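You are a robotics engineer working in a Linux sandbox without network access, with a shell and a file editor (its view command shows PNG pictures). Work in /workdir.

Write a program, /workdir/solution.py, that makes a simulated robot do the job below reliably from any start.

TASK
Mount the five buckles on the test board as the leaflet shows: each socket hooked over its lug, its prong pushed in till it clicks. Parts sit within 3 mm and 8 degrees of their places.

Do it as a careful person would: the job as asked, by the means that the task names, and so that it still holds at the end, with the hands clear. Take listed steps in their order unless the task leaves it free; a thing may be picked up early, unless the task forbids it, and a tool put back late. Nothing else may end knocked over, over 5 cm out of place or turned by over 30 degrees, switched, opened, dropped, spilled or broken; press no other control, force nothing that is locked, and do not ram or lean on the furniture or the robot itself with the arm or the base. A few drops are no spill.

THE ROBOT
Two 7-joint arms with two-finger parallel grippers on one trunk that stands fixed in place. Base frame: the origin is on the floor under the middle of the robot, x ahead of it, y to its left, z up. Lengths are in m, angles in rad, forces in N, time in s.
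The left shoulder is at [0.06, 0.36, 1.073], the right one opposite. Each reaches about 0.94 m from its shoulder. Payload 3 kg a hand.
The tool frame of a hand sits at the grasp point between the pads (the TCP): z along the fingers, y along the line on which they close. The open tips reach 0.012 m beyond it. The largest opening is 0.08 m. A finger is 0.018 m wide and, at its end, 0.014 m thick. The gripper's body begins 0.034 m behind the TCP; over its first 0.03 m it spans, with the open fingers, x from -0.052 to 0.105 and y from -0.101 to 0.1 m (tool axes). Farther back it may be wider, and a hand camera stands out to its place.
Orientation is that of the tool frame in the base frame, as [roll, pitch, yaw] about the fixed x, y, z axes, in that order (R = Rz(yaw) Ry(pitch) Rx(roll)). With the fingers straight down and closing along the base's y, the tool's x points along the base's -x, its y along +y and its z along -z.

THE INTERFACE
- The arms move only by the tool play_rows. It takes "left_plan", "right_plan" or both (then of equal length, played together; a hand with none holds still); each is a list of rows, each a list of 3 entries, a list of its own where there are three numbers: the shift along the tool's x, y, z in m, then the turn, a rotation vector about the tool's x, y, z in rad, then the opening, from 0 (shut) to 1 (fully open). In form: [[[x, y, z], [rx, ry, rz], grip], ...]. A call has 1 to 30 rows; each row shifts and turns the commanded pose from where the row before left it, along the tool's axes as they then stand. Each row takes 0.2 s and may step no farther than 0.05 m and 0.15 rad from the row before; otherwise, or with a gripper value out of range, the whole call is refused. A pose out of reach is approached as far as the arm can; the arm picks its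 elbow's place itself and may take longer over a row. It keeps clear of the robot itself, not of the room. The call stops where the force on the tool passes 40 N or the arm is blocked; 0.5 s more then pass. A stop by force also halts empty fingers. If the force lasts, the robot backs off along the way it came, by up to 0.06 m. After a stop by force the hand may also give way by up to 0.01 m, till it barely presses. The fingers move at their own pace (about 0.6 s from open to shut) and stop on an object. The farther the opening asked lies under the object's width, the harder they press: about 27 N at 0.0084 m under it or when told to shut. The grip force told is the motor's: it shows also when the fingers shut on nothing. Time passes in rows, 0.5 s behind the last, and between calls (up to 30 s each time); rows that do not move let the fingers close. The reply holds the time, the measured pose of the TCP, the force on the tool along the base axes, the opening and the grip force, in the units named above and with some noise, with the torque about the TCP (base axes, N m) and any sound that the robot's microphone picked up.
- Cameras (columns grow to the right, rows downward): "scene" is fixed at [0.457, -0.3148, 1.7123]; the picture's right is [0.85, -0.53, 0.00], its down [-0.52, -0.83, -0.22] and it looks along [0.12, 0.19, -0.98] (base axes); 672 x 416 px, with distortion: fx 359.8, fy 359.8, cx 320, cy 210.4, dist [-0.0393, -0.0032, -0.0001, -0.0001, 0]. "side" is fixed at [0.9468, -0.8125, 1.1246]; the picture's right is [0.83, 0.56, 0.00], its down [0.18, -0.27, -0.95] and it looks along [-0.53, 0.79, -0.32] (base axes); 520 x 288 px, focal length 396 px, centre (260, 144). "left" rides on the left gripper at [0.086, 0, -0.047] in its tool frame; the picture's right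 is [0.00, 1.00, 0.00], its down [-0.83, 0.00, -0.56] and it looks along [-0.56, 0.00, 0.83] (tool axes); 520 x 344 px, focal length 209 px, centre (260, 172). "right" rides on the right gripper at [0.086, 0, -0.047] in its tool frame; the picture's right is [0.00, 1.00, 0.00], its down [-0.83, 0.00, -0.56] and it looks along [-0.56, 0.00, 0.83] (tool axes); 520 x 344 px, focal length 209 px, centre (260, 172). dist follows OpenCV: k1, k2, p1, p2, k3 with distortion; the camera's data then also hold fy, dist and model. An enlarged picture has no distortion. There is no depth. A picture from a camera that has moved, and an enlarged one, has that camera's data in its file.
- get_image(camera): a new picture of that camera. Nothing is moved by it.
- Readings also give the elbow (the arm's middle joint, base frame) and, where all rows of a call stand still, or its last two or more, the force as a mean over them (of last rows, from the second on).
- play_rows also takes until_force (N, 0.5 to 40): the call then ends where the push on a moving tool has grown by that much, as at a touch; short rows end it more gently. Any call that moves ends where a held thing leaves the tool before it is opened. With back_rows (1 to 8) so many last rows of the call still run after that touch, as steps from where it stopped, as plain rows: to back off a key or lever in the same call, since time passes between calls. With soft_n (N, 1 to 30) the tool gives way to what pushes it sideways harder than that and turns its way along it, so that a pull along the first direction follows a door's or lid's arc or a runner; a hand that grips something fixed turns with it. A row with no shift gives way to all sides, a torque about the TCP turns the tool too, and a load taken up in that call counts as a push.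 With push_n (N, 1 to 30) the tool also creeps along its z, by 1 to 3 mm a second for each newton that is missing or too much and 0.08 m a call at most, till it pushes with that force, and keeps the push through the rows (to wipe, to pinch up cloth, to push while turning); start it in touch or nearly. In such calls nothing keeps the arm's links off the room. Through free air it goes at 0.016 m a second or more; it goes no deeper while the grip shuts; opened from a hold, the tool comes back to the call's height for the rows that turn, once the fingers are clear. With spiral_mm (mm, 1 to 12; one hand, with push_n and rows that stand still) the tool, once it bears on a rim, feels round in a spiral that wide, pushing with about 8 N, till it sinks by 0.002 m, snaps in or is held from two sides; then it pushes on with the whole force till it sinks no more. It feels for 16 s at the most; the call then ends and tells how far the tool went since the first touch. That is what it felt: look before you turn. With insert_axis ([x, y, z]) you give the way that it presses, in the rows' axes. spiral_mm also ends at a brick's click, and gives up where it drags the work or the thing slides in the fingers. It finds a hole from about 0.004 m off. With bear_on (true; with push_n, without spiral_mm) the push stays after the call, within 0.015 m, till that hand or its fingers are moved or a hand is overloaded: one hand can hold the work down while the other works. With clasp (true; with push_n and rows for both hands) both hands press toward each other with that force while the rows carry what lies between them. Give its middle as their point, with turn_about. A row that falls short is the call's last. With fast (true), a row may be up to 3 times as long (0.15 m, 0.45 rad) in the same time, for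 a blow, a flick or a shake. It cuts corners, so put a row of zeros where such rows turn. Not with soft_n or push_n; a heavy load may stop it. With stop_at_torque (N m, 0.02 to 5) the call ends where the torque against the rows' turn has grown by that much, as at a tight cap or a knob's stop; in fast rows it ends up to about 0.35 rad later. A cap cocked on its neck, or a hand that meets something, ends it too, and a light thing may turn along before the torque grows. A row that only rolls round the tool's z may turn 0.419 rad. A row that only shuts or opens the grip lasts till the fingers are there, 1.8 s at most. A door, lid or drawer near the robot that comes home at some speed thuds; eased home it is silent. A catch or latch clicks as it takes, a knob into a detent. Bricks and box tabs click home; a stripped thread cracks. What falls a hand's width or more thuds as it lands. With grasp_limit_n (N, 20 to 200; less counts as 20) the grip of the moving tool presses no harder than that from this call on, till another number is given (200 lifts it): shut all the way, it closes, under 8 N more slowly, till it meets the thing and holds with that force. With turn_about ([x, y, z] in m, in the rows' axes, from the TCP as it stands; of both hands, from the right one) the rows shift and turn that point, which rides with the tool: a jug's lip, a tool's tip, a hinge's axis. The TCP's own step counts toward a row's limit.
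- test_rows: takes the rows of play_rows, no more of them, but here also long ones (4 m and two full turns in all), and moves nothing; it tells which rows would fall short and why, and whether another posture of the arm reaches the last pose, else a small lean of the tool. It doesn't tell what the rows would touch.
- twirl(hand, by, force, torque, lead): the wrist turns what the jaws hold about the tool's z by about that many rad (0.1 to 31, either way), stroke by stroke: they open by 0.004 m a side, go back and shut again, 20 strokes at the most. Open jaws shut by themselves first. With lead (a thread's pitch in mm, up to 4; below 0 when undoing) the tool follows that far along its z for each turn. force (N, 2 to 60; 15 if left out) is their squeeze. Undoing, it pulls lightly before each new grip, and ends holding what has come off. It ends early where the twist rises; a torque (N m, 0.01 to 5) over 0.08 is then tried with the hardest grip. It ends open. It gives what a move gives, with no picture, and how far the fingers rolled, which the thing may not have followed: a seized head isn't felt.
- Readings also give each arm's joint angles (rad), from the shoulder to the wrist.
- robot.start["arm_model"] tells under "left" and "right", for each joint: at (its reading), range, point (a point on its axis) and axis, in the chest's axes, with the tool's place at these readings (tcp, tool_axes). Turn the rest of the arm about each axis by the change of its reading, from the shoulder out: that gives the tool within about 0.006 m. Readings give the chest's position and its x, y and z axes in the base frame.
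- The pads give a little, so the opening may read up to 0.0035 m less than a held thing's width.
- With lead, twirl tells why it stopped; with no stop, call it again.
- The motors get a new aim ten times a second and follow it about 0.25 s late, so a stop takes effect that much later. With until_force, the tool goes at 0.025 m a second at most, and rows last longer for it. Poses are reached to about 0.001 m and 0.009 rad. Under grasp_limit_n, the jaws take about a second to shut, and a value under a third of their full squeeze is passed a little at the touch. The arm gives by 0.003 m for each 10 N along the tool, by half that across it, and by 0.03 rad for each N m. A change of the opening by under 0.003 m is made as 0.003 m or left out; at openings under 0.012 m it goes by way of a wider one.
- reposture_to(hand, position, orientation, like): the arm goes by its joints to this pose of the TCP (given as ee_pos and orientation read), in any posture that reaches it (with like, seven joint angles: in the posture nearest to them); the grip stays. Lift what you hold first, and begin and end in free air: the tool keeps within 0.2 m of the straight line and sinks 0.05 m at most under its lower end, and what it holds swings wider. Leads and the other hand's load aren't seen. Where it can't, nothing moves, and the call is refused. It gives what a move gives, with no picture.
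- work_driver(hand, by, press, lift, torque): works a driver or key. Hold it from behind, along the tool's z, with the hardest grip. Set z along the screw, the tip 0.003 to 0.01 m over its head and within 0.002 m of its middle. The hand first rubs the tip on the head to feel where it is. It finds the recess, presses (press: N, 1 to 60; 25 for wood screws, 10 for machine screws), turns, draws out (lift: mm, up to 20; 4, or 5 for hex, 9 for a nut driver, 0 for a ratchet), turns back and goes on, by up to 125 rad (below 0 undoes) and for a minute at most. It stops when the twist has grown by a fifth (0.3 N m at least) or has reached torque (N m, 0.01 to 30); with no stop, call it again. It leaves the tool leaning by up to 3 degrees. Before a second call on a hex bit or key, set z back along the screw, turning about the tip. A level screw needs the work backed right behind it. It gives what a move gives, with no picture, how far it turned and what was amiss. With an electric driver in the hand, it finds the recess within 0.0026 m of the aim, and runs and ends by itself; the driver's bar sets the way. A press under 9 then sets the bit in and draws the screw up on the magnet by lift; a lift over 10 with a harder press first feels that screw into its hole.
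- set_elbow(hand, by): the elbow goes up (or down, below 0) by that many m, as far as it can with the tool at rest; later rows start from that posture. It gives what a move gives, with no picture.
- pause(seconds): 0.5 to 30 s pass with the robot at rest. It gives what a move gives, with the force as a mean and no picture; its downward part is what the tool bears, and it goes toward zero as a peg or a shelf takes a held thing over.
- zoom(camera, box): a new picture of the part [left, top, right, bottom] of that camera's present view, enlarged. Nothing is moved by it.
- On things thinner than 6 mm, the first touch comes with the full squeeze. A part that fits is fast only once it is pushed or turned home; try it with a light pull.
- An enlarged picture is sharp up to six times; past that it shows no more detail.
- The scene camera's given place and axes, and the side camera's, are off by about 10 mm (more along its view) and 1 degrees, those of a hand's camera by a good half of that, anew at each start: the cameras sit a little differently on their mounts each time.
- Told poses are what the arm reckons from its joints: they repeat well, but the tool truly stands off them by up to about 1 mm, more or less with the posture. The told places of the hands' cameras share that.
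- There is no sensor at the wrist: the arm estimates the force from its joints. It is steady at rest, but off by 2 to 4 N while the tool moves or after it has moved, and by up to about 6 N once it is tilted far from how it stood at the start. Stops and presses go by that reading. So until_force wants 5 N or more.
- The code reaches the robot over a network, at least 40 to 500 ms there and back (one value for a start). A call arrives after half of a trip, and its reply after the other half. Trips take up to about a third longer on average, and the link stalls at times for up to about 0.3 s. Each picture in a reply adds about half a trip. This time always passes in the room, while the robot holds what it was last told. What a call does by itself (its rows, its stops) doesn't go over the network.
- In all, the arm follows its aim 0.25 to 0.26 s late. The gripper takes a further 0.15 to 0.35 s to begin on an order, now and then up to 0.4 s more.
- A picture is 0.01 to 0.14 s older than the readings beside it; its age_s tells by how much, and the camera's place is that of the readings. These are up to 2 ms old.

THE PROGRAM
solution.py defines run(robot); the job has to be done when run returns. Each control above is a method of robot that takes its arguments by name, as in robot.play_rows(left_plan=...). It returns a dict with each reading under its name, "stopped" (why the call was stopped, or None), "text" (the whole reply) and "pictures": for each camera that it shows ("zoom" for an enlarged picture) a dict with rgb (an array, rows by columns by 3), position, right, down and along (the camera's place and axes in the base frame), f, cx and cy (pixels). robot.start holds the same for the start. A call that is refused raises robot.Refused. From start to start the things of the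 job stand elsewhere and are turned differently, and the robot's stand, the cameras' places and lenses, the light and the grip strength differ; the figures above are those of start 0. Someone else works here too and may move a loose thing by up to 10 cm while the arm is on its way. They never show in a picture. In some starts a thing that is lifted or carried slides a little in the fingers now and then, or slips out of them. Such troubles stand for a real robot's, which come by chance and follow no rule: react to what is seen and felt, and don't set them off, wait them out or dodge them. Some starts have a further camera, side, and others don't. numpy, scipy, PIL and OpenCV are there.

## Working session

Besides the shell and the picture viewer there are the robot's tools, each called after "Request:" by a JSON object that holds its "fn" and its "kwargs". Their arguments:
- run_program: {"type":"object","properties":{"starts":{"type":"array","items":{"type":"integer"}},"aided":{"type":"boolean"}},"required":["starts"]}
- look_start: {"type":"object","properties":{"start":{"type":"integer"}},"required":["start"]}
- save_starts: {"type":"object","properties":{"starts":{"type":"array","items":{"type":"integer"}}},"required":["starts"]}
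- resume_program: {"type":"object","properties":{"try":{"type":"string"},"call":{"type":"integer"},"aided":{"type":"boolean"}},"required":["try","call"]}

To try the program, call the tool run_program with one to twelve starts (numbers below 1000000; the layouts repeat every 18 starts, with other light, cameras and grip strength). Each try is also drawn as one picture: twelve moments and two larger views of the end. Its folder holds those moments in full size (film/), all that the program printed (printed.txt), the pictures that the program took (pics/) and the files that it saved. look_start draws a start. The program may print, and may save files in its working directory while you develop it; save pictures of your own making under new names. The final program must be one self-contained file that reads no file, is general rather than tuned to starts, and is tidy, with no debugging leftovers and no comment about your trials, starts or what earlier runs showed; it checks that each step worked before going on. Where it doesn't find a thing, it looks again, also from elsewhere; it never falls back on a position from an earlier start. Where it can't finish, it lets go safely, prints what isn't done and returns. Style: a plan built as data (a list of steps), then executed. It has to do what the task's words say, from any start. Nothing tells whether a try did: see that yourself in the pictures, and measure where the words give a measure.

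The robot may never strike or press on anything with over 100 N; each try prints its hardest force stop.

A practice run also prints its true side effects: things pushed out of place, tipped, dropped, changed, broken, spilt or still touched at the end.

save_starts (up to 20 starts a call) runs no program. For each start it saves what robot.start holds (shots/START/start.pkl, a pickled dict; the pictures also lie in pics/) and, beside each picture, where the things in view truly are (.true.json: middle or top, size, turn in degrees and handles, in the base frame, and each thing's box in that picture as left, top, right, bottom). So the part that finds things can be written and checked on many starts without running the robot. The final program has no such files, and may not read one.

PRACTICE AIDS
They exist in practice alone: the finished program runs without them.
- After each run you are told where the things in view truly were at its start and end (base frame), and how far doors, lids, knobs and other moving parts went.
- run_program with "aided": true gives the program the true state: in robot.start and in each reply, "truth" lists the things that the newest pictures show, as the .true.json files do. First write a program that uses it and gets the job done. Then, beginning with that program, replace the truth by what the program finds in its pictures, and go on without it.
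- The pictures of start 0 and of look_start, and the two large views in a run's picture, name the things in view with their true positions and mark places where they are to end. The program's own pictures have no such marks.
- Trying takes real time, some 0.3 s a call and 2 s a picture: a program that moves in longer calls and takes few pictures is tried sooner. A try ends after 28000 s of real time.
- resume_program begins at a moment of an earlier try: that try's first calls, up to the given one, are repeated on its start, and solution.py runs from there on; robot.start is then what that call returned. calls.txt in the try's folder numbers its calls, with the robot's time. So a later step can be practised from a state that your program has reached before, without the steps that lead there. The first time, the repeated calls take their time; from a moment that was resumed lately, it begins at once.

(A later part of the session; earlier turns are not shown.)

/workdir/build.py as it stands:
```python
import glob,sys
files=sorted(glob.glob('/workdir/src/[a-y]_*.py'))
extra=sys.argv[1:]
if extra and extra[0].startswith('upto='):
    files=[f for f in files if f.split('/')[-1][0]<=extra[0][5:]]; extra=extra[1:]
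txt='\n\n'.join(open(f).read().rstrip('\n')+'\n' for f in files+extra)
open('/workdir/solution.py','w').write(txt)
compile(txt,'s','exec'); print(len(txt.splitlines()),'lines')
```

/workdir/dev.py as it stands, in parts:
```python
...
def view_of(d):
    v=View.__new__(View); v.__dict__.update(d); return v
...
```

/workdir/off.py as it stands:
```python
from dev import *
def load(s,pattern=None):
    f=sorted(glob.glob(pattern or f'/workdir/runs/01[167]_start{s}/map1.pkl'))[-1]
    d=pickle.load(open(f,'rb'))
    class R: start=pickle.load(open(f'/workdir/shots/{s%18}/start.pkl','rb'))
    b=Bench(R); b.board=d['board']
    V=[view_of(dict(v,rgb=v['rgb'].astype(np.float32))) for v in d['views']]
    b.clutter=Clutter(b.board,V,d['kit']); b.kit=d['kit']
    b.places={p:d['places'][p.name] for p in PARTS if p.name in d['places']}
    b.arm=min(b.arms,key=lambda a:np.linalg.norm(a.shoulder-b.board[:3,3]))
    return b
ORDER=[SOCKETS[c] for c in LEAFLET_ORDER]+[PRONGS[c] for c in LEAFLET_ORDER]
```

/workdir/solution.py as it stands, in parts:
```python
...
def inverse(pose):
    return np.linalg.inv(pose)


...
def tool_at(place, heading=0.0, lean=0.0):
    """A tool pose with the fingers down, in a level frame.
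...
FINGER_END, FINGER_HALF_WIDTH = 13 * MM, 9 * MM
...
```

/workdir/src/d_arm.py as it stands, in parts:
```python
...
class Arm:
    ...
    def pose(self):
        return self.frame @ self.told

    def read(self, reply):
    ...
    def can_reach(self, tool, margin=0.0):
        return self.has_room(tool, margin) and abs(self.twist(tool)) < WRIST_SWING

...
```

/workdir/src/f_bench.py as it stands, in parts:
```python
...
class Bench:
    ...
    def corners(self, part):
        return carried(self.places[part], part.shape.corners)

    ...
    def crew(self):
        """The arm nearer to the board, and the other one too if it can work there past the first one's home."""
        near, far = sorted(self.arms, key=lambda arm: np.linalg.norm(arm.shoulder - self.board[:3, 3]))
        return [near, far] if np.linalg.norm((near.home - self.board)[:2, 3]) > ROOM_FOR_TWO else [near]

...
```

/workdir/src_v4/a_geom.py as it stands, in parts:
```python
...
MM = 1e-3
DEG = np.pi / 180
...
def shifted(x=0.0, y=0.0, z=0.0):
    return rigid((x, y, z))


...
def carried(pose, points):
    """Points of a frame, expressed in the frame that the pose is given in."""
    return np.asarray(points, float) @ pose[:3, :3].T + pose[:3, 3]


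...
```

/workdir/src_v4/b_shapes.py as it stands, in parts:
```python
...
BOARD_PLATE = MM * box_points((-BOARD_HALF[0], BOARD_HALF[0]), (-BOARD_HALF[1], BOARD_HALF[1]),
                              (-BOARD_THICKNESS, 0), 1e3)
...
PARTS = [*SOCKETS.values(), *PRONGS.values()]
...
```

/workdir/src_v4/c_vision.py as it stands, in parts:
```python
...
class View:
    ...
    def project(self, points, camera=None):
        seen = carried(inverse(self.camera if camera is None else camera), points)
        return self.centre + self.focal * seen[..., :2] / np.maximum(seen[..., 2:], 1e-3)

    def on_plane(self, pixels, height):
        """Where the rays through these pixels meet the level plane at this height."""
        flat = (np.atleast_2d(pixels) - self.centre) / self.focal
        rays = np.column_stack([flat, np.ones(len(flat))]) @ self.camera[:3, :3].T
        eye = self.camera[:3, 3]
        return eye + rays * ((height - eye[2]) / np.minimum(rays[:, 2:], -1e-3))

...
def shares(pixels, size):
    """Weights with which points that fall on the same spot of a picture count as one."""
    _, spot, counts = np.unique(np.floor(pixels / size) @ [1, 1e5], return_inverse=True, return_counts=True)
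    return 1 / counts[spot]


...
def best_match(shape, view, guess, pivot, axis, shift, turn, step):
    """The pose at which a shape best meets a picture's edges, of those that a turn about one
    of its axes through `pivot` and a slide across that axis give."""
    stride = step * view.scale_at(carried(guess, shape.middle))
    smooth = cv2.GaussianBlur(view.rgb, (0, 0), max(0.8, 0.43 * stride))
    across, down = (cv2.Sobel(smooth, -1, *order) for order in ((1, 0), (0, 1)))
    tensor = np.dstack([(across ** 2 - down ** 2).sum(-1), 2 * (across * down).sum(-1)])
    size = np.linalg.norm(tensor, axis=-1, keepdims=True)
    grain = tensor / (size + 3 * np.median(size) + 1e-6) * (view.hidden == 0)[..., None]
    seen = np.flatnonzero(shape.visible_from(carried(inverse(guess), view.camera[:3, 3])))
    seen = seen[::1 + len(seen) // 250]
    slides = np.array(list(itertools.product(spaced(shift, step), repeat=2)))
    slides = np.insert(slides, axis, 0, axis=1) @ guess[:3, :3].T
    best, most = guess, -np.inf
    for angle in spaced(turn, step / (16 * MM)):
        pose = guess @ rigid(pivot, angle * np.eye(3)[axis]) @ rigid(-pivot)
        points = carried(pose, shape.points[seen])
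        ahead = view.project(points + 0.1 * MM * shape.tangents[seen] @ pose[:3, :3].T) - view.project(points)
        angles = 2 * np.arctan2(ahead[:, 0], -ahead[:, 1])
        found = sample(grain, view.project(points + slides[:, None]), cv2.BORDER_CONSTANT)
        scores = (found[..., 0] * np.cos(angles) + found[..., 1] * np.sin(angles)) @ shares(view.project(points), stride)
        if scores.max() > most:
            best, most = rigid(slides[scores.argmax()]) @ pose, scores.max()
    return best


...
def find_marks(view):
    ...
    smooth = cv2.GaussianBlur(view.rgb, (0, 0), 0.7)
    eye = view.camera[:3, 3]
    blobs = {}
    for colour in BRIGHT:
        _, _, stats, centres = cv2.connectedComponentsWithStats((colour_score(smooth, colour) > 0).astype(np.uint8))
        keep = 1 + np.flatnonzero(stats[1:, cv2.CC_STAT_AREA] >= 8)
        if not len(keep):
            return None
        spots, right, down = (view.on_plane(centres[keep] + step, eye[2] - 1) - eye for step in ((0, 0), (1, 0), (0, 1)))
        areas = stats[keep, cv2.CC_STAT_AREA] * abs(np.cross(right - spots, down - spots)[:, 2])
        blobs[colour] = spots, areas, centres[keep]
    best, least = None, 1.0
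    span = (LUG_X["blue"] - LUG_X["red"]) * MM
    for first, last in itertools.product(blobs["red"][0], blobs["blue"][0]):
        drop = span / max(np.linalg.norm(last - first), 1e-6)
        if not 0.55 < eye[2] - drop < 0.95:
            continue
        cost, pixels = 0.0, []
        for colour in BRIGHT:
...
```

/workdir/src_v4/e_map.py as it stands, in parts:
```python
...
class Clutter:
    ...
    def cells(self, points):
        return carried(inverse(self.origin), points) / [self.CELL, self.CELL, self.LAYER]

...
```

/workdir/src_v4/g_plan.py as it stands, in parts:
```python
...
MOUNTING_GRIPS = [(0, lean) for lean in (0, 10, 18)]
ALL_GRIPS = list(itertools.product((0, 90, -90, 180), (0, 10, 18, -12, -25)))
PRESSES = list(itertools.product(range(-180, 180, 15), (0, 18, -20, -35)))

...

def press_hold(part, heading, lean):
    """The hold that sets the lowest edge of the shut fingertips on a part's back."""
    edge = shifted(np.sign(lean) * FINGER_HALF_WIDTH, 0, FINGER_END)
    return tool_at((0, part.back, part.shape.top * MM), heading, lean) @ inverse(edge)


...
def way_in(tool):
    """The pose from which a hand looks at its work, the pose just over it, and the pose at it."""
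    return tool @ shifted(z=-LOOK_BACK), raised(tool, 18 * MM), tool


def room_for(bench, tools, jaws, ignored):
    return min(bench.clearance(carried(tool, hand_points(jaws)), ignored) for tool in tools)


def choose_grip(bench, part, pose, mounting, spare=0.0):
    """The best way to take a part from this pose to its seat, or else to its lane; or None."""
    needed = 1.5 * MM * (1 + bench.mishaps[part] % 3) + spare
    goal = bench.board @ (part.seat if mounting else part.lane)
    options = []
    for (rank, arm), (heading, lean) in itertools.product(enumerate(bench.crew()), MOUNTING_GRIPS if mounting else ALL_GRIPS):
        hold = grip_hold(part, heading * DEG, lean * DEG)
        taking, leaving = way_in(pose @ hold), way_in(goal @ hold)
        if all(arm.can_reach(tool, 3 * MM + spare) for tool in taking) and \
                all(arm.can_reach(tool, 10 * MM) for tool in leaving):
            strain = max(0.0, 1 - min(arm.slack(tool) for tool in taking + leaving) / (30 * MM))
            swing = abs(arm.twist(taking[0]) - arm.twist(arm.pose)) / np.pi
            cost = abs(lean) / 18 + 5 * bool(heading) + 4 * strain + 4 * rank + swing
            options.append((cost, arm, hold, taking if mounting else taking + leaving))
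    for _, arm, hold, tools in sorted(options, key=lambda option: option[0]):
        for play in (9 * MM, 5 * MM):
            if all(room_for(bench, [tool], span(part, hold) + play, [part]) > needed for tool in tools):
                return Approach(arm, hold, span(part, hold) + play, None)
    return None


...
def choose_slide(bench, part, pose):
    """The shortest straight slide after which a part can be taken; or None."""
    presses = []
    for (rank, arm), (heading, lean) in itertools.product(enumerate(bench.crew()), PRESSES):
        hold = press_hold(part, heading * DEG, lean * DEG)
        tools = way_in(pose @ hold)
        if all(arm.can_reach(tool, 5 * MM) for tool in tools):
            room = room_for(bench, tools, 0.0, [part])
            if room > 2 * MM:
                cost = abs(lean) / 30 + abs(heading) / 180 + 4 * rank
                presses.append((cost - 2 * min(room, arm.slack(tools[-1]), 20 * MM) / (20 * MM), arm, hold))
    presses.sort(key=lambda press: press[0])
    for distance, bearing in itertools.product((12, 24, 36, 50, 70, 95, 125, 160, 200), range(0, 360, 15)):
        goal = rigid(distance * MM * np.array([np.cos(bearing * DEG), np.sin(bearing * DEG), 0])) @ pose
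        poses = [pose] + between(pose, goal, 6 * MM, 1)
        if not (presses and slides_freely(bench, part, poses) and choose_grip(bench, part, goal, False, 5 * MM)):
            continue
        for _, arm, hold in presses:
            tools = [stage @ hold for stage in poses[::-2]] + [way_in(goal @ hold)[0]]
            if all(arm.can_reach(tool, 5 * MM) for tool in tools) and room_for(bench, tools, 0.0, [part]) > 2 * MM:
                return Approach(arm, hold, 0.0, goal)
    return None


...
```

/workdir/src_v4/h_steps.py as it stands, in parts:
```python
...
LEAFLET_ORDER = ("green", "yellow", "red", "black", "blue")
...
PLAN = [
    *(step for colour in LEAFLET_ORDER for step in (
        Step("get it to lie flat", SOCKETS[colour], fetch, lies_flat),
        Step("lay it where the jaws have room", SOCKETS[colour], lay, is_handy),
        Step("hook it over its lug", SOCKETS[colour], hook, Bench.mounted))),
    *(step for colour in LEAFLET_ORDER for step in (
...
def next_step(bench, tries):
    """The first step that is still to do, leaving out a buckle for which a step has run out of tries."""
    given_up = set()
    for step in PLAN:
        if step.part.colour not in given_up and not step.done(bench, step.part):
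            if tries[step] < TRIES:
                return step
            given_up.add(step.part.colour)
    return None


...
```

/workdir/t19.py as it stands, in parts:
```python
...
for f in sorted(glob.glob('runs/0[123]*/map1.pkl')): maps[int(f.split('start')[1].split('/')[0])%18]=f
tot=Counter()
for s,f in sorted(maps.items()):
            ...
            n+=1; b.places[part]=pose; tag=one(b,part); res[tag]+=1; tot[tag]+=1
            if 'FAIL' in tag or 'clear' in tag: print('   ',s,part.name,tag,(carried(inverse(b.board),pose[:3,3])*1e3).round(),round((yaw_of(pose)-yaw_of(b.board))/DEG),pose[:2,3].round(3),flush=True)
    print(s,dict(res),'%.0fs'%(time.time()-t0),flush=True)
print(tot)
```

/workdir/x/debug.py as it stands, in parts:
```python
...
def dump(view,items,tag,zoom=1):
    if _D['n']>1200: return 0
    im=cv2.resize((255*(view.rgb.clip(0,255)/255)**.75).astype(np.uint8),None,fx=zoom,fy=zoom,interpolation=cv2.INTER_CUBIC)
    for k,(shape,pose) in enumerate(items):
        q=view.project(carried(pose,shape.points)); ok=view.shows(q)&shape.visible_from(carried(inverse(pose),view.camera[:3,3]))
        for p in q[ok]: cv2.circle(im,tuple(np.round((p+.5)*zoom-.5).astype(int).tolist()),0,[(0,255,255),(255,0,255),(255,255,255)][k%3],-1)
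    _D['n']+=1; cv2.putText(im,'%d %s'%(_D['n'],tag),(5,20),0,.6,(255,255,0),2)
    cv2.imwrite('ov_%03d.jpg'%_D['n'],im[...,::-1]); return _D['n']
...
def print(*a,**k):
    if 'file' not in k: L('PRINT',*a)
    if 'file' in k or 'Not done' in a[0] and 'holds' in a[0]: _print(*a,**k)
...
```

```bash
cd /workdir && cat t12.py | head -30; python3 - <<'E'
s=open('/workdir/t19.py').read()
s=s.replace("if 'FAIL' in tag or 'clear' in tag: print(","if 'FAIL' in tag: cases.append((s,f,part.name,{p.name:q for p,q in b.places.items()}|{part.name:pose},set(b.latched)))\n            if 'clear' in tag: print(")
s=s.replace("tot=Counter()","tot=Counter(); cases=[]").replace("    print(s,dict(res)","    0 and print(s,dict(res)")
s+="pickle.dump(cases,open('cases.pkl','wb'))\n"
open('/workdir/t19.py','w').write(s)
E
timeout 570 python3 t19.py 1 6; cp cases.pkl cases1.pkl
cat > t20.py <<'E'
from off import *
cases=pickle.load(open('cases1.pkl','rb')); byname={p.name:p for p in PARTS}; ims=[]; last=None
for k,(s,f,name,places,lat) in enumerate(cases):
    if f!=last: b=load(s,f); last=f
    b.places={byname[n]:q for n,q in places.items()}; b.latched=lat; part=byname[name]; pose=b.places[part]
    reach=room=both=0
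    for arm,(h,l) in itertools.product(b.crew(),PRESSES):
        tools=way_in(pose@press_hold(part,h*DEG,l*DEG)); r=all(arm.can_reach(t,5*MM) for t in tools); q=room_for(b,tools,0.0,[part])>2*MM
        reach+=r; room+=q; both+=r and q
    H=(b.clutter.distances==0).sum(0); im=cv2.applyColorMap((H*8).astype(np.uint8),cv2.COLORMAP_JET); im[H==0]=200; im[b.clutter.to_edge==0]=90
    Z=4; im=cv2.resize(im,None,fx=Z,fy=Z,interpolation=0)
    for p in b.places: cv2.polylines(im,[cv2.convexHull(((b.clutter.cells(b.corners(p))[:,:2]+.5)*Z).astype(np.int32))],True,(0,0,255) if p is part else (0,0,0),2)
    cv2.polylines(im,[cv2.convexHull(((b.clutter.cells(carried(b.board,BOARD_PLATE))[:,:2]+.5)*Z).astype(np.int32))],True,(0,0,0),1)
    c=((b.clutter.cells(pose[:3,3])[:2])*Z).astype(int); im=cv2.copyMakeBorder(im,200,200,200,200,0)[c[1]+70:c[1]+330,c[0]+70:c[0]+330][::-1].copy()
    cv2.putText(im,'%d L%d r%d q%d b%d'%(k,s,reach,room,both),(3,18),0,.6,(255,255,255),2); ims.append(cv2.resize(im,(200,200)))
ims+= [ims[0]*0]*(-len(ims)%8)
cv2.imwrite('m.png',np.vstack([np.hstack(ims[i:i+8]) for i in range(0,len(ims),8)]))
E
python3 t20.py
```

```text
import sys
from off import *
def draw(b,name):
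    im=np.zeros(b.clutter.distances.shape[1:]+(3,),np.uint8); im[b.clutter.to_edge>0]=(70,70,70)
    h=(b.clutter.distances==0).sum(0); im[h>0]=cv2.applyColorMap((h*9).astype(np.uint8),cv2.COLORMAP_JET)[h>0]
    im=cv2.resize(im,None,fx=4,fy=4,interpolation=cv2.INTER_NEAREST)
    for c in [b.corners(p) for p in b.places]+[carried(b.board,BOARD_PLATE)]:
        cv2.polylines(im,[cv2.convexHull(np.round((b.clutter.cells(c)[:,:2]+.5)*4).astype(np.int32))],True,(255,255,255),1)
    return im[::-1]
if __name__=='__main__':
    a=load(25,'/workdir/runs/031_start25/map1.pkl'); c=load(7)
    cv2.imwrite('tmp.png',np.vstack([draw(a,'')[60:620],draw(c,'')[60:620]]))
    for b in (a,c):
        part=SOCKETS['green']; pose=b.places[part]; arm=b.arm
        print(np.round(carried(inverse(b.board),pose[:3,3]),3),len(b.crew()))
        for h,l in ALL_GRIPS:
            hold=grip_hold(part,h*DEG,l*DEG); t=way_in(pose@hold)
            print(h,l,'slack',[round(arm.slack(x)*1e3) for x in t],'tw',round(arm.twist(t[2])/DEG),'room',[round(room_for(b,part,[x],span(part,hold)+5*MM)*1e3) for x in t])
Counter({'': 987, 'S': 50, 'S(noslide)S(noslide)P(nopinch)S(noslide)FAIL': 39, 'S(noslide)S(noslide)P': 1})
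```

View /workdir/m.png

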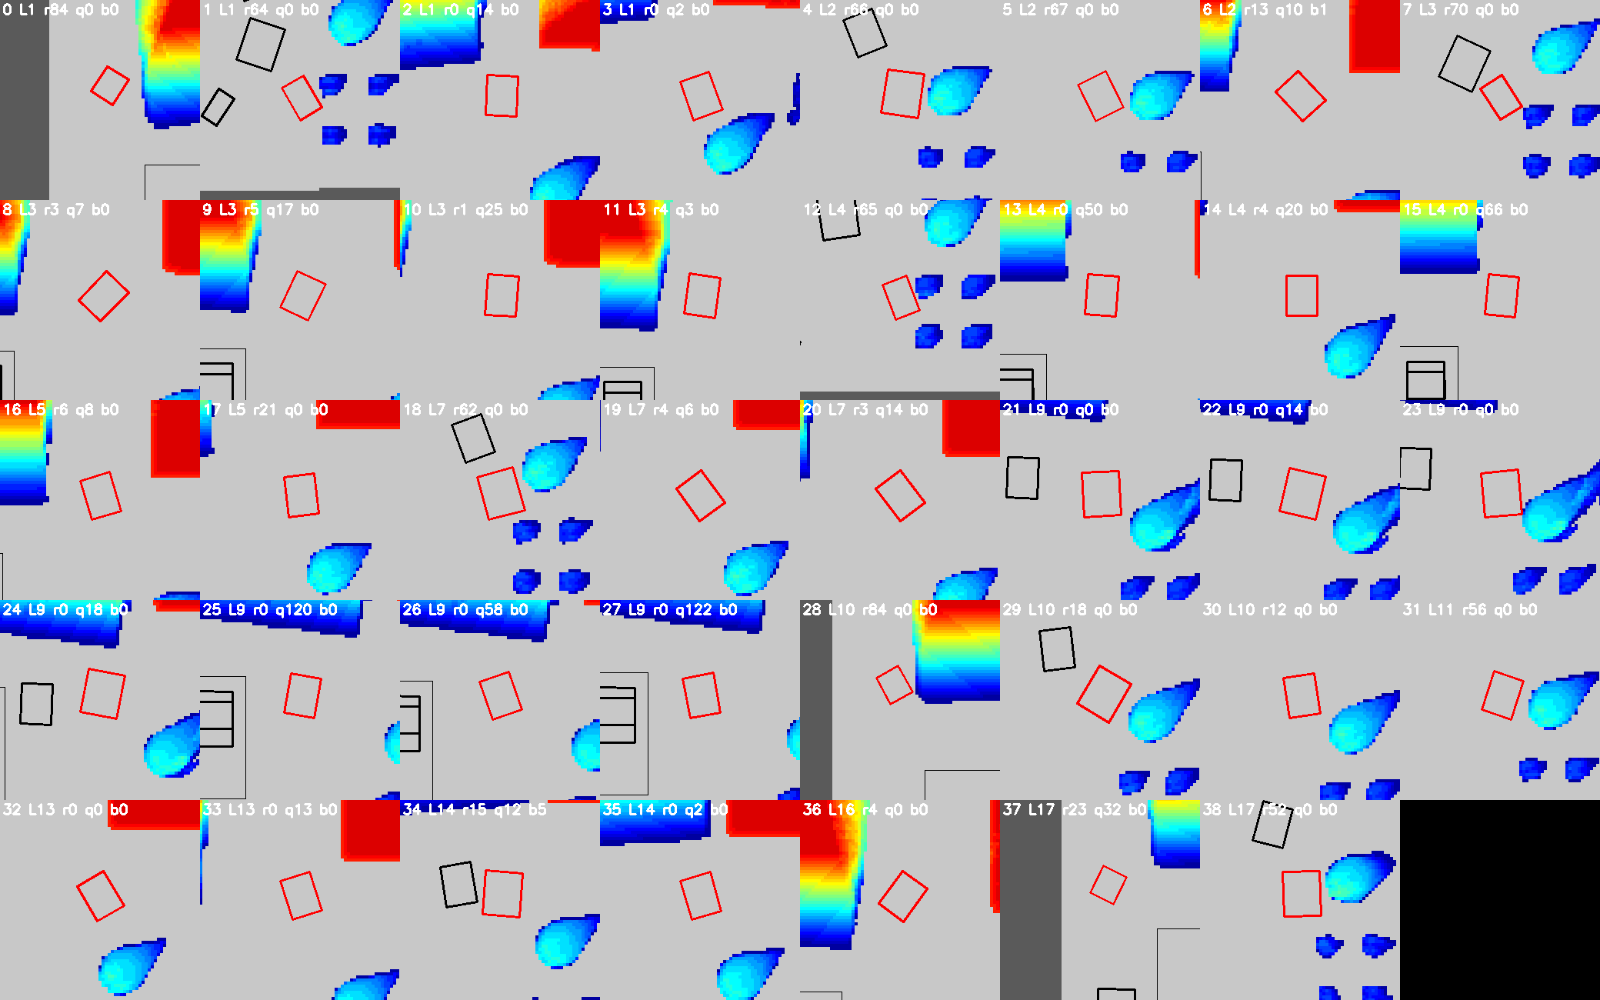

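```bash
cd /workdir && cat > t21.py <<'E'
from off import *
import off,dev
cases=pickle.load(open('cases1.pkl','rb')); byname={p.name:p for p in PARTS}; last=None
G=choose_slide.__globals__; ph=press_hold; tot=Counter()
for k,(s,f,name,places,lat) in enumerate(cases):
    if f!=last: b=load(s,f); last=f
    b.places={byname[n]:q for n,q in places.items()}; b.latched=lat; part=byname[name]; pose=b.places[part]; out=[]
    for tag,leans,offs in (('50',(-50,),[0]),('60',(-50,-58),[0]),('off',(0,18,-20,-35),[-1,1]),('both',(0,18,-20,-35,-50),[-1,0,1])):
        G['PRESSES']=list(itertools.product(range(-180,180,15),leans)); ok=False
        for o in offs:
            G['press_hold']=lambda p,h,l:shifted(o*(p.size[0]/2-8*MM))@ph(p,h,l)
            ok=ok or choose_slide(b,part,pose) is not None
        tot[tag]+=ok; out+=[tag]*ok
    print(k,out,end='; ',flush=True)
print(tot)
E
timeout 570 python3 t21.py
```

```text
0 ['60', 'off', 'both']; 1 ['50', '60', 'off', 'both']; 2 []; 3 []; 4 ['60', 'off', 'both']; 5 ['60']; 6 ['off', 'both']; 7 ['50', '60', 'off', 'both']; 8 ['off', 'both']; 9 ['50', '60', 'both']; 10 ['off', 'both']; 11 []; 12 ['60', 'off', 'both']; 13 []; 14 ['50', '60', 'both']; 15 ['50', '60', 'both']; 16 ['off', 'both']; 17 ['50', '60', 'off', 'both']; 18 ['60', 'off', 'both']; 19 ['50', '60', 'off', 'both']; 20 ['off', 'both']; 21 []; 22 []; 23 []; 24 []; 25 ['50', '60', 'off', 'both']; 26 []; 27 ['50', '60', 'off', 'both']; 28 ['60', 'off', 'both']; 29 ['50', '60', 'off', 'both']; 30 ['50', '60', 'off', 'both']; 31 ['60', 'off', 'both']; 32 []; 33 []; 34 ['50', '60', 'off', 'both']; 35 ['60', 'both']; 36 []; 37 ['50', '60', 'off', 'both']; 38 ['60', 'off', 'both']; Counter({'both': 26, '60': 22, 'off': 22, '50': 13})
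```

```bash
cd /workdir && python3 - <<'E'
def sub(p,*pairs):
    p='/workdir/src/'+p; s=open(p).read()
    for a,b in pairs:
        assert s.count(a)==1,(p,a,s.count(a)); s=s.replace(a,b)
    open(p,'w').write(s)
sub('g_plan.py',
("""PRESSES = list(itertools.product(range(-180, 180, 15), (0, 18, -20, -35)))""",
"""PRESSES = list(itertools.product(range(-180, 180, 15), (0, 18, -20, -35), (0, -1, 1)))"""),
('''def press_hold(part, heading, lean):
    """The hold that sets the lowest edge of the shut fingertips on a part's back."""
    edge = shifted(np.sign(lean) * FINGER_HALF_WIDTH, 0, FINGER_END)
    return tool_at((0, part.back, part.shape.top * MM), heading, lean) @ inverse(edge)
''','''def press_hold(part, heading, lean, side):
    """The hold that sets the lowest edge of the shut fingertips on a part's back, in its middle or to one side."""
    edge = shifted(np.sign(lean) * FINGER_HALF_WIDTH, 0, FINGER_END)
    spot = side * (part.size[0] / 2 - 8 * MM), part.back, part.size[2]
    return tool_at(spot, heading, lean) @ inverse(edge)
'''),
("""    for (rank, arm), (heading, lean) in itertools.product(enumerate(bench.crew()), PRESSES):
        hold = press_hold(part, heading * DEG, lean * DEG)""","""    for (rank, arm), (heading, lean, side) in itertools.product(enumerate(bench.crew()), PRESSES):
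        hold = press_hold(part, heading * DEG, lean * DEG, side)"""),
("cost = abs(lean) / 30 + abs(heading) / 180 + 4 * rank","cost = abs(lean) / 30 + abs(heading) / 180 + 3 * abs(side) + 4 * rank"),
("""    options = []
    for (rank, arm), (heading, lean) in itertools.product(enumerate(bench.crew()), MOUNTING_GRIPS if mounting else ALL_GRIPS):
""","""    grips, options = MOUNTING_GRIPS if mounting else ALL_GRIPS, []
    for (rank, arm), (heading, lean) in itertools.product(enumerate(bench.crew()), grips):
"""),
("""        if all(arm.can_reach(tool, 3 * MM + spare) for tool in taking) and \\
                all(arm.can_reach(tool, 10 * MM) for tool in leaving):""","""        if (all(arm.can_reach(tool, 3 * MM + spare) for tool in taking)
                and all(arm.can_reach(tool, 10 * MM) for tool in leaving)):"""),
)
sub('c_vision.py',
("""        scores = (found[..., 0] * np.cos(angles) + found[..., 1] * np.sin(angles)) @ shares(view.project(points), stride)
""","""        agreement = found[..., 0] * np.cos(angles) + found[..., 1] * np.sin(angles)
        scores = agreement @ shares(view.project(points), stride)
"""),
("""        spots, right, down = (view.on_plane(centres[keep] + step, eye[2] - 1) - eye for step in ((0, 0), (1, 0), (0, 1)))
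""","""        spots, right, down = (view.on_plane(centres[keep] + step, eye[2] - 1) - eye
                              for step in ((0, 0), (1, 0), (0, 1)))
"""))
sub('h_steps.py',
("""    for step in PLAN:
        if not step.done(bench, step.part):
            print(f"Not done: {step.part.name}, {step.task}.")""",
"""    for colour in LEAFLET_ORDER:
        if left := [step for step in PLAN if step.part.colour == colour and not step.done(bench, step.part)]:
            print(f"Not done: the {colour} buckle, from this step on: {left[0].part.name}, {left[0].task}.")"""))
E
python3 build.py; awk 'length>120{print FILENAME": "FNR": "length}' src/*.py; python3 -m pyflakes solution.py 2>&1 | head; python3 - <<'E'
import ast,re,collections
s=open('/workdir/solution.py').read(); t=ast.parse(s)
names=[n.name for n in ast.walk(t) if isinstance(n,(ast.FunctionDef,ast.ClassDef))]+[x.id for n in ast.walk(t) if isinstance(n,ast.Assign) for tt in n.targets for x in ast.walk(tt) if isinstance(x,ast.Name)]+[x.attr for n in ast.walk(t) if isinstance(n,ast.Assign) for tt in n.targets for x in ast.walk(tt) if isinstance(x,ast.Attribute)]+[a.name.split('.')[0] for n in ast.walk(t) if isinstance(n,(ast.Import,ast.ImportFrom)) for a in n.names]
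c=collections.Counter(re.findall(r'\w+',s)); print([n for n in set(names) if c[n]<2])
E
timeout 500 python3 t19.py 2 6
```

```text
1685 lines
python3.13: No module named pyflakes
['numpy']
Counter({'': 999, 'S': 61, 'S(noslide)S(noslide)P(nopinch)S(noslide)FAIL': 20})
```

```bash
cd /workdir && cat > t22.py <<'E'
from off import *
ims=[]
for s in (35,18,25,21):
    d=pickle.load(open(f'runs/037_start{s}/map1.pkl','rb')); V=[view_of(dict(v,rgb=v['rgb'].astype(np.float32))) for v in d['views']]
    im=(255*(V[3].rgb/255)**.8).astype(np.uint8)[:200,60:460]; ims.append(cv2.resize(im,None,fx=2,fy=2,interpolation=cv2.INTER_CUBIC)[...,::-1])
cv2.imwrite('m.png',np.vstack([np.hstack(ims[:2]),np.hstack(ims[2:])]))
E
python3 t22.py; ls *.png | head -60 | tr '\n' ' '
```

```text
m.png tmp.png 
```

View /workdir/m.png

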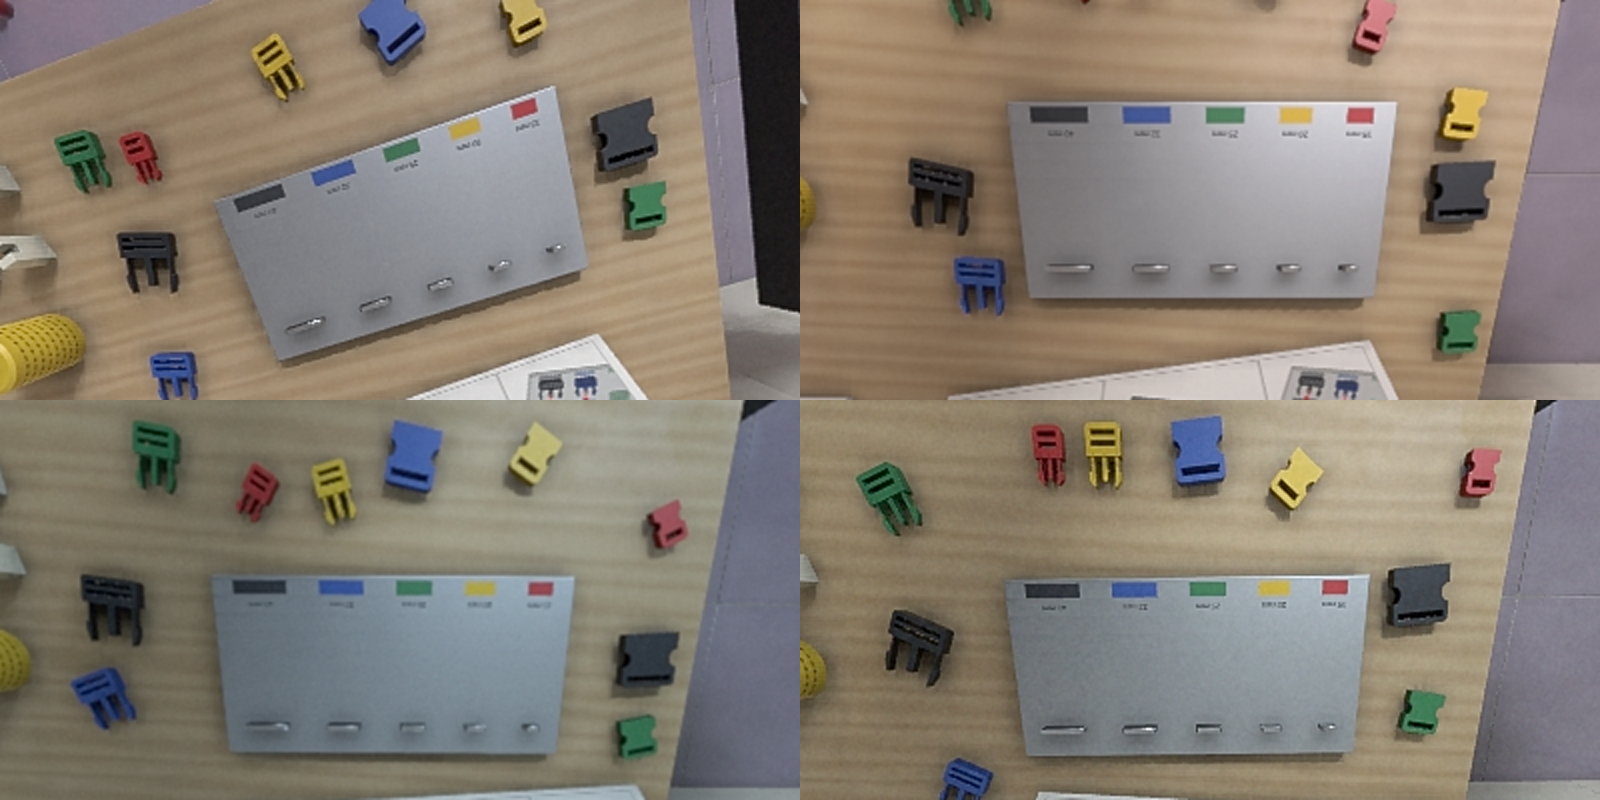

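```bash
cd /workdir && ls runs/037_start18/pics | head -12 | tr '\n' ' '; python3 - <<'E'
import glob,cv2,numpy as np
ims=[]
for s in (35,18,25,21,27,46):
    fs=[f for f in sorted(glob.glob(f'/workdir/runs/037_start{s}/pics/*')) if f.endswith(('.png','.jpg')) and ('right' in f or 'left' in f) and '/000_' not in f]
    im=cv2.imread(fs[4])[::-1,::-1][20:200,90:430]; ims.append(cv2.resize(im,None,fx=2.3,fy=2.3,interpolation=cv2.INTER_CUBIC))
cv2.imwrite('/workdir/m.png',np.vstack([np.hstack(ims[i:i+2]) for i in (0,2,4)]))
E
```

```text
000_left.json 000_left.png 000_right.json 000_right.png 000_scene.json 000_scene.png 000_side.json 000_side.png 009_right.json 009_right.png 013_right.json 013_right.png 
```

View /workdir/m.png

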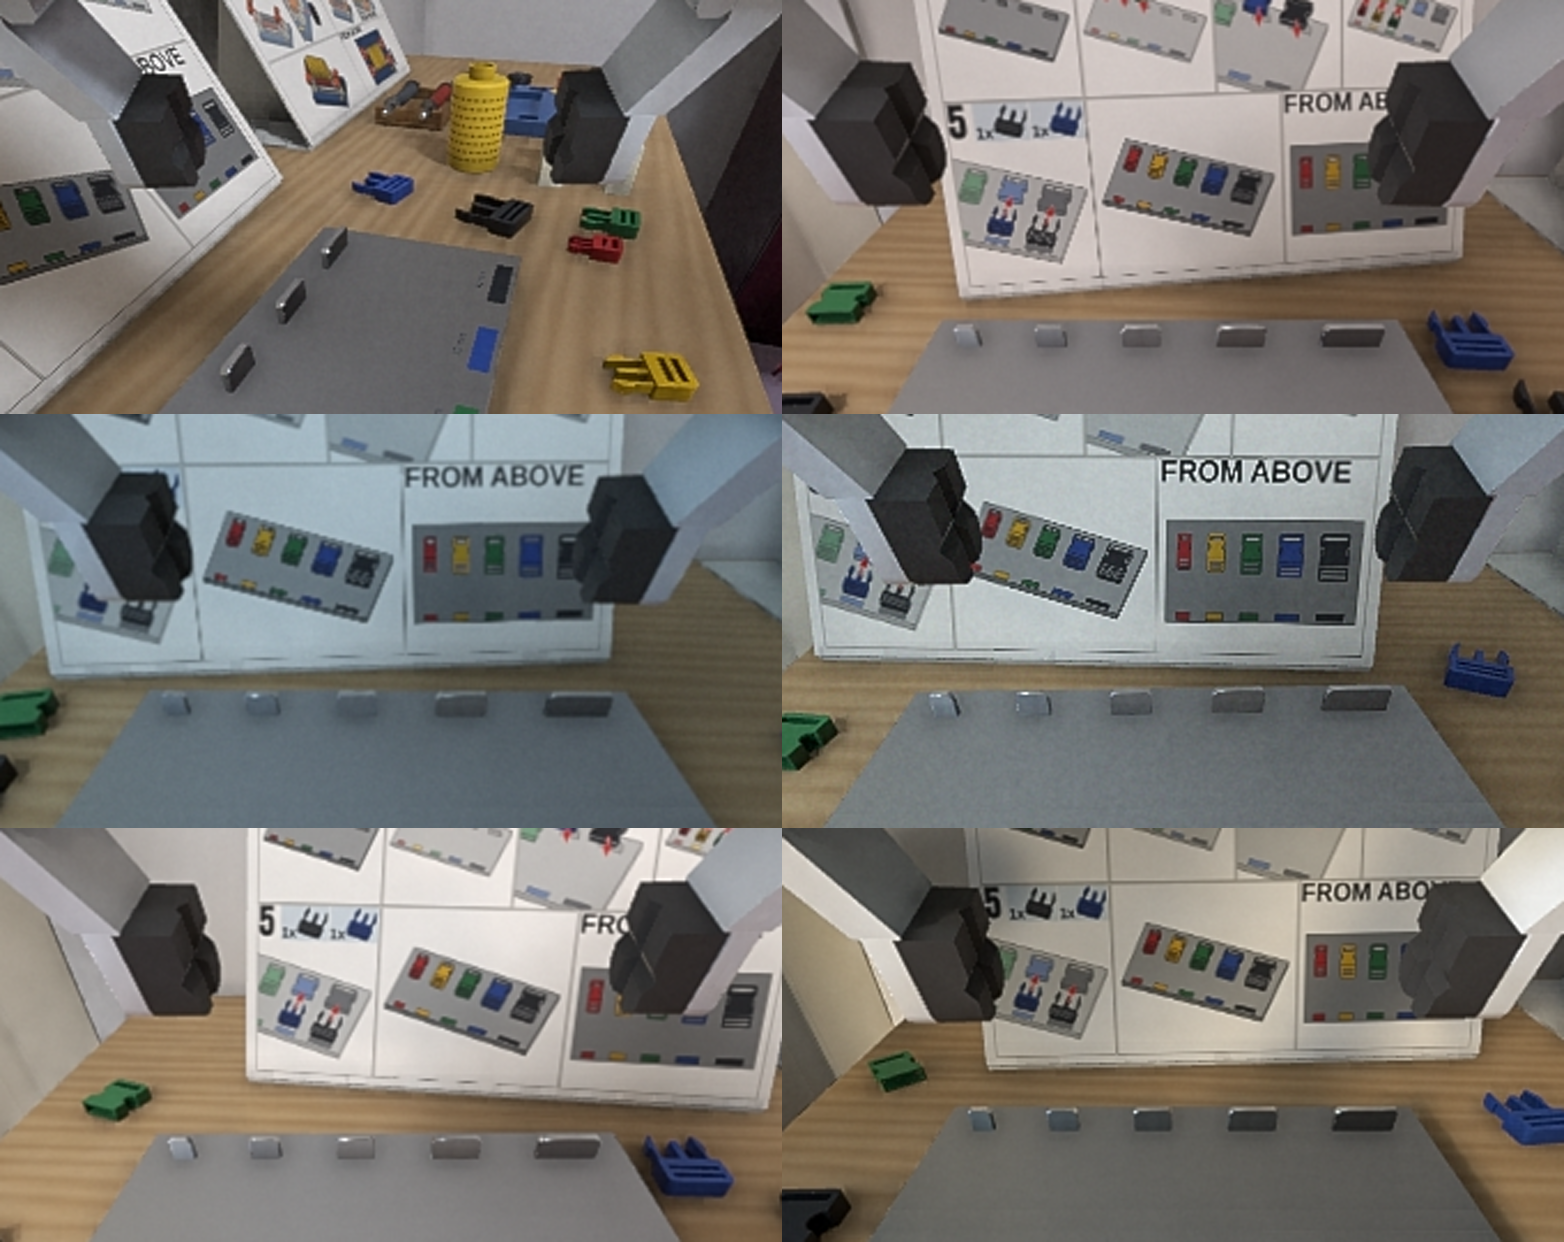

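```bash
cd /workdir && python3 build.py x/debug.py
```

```text
1784 lines
```

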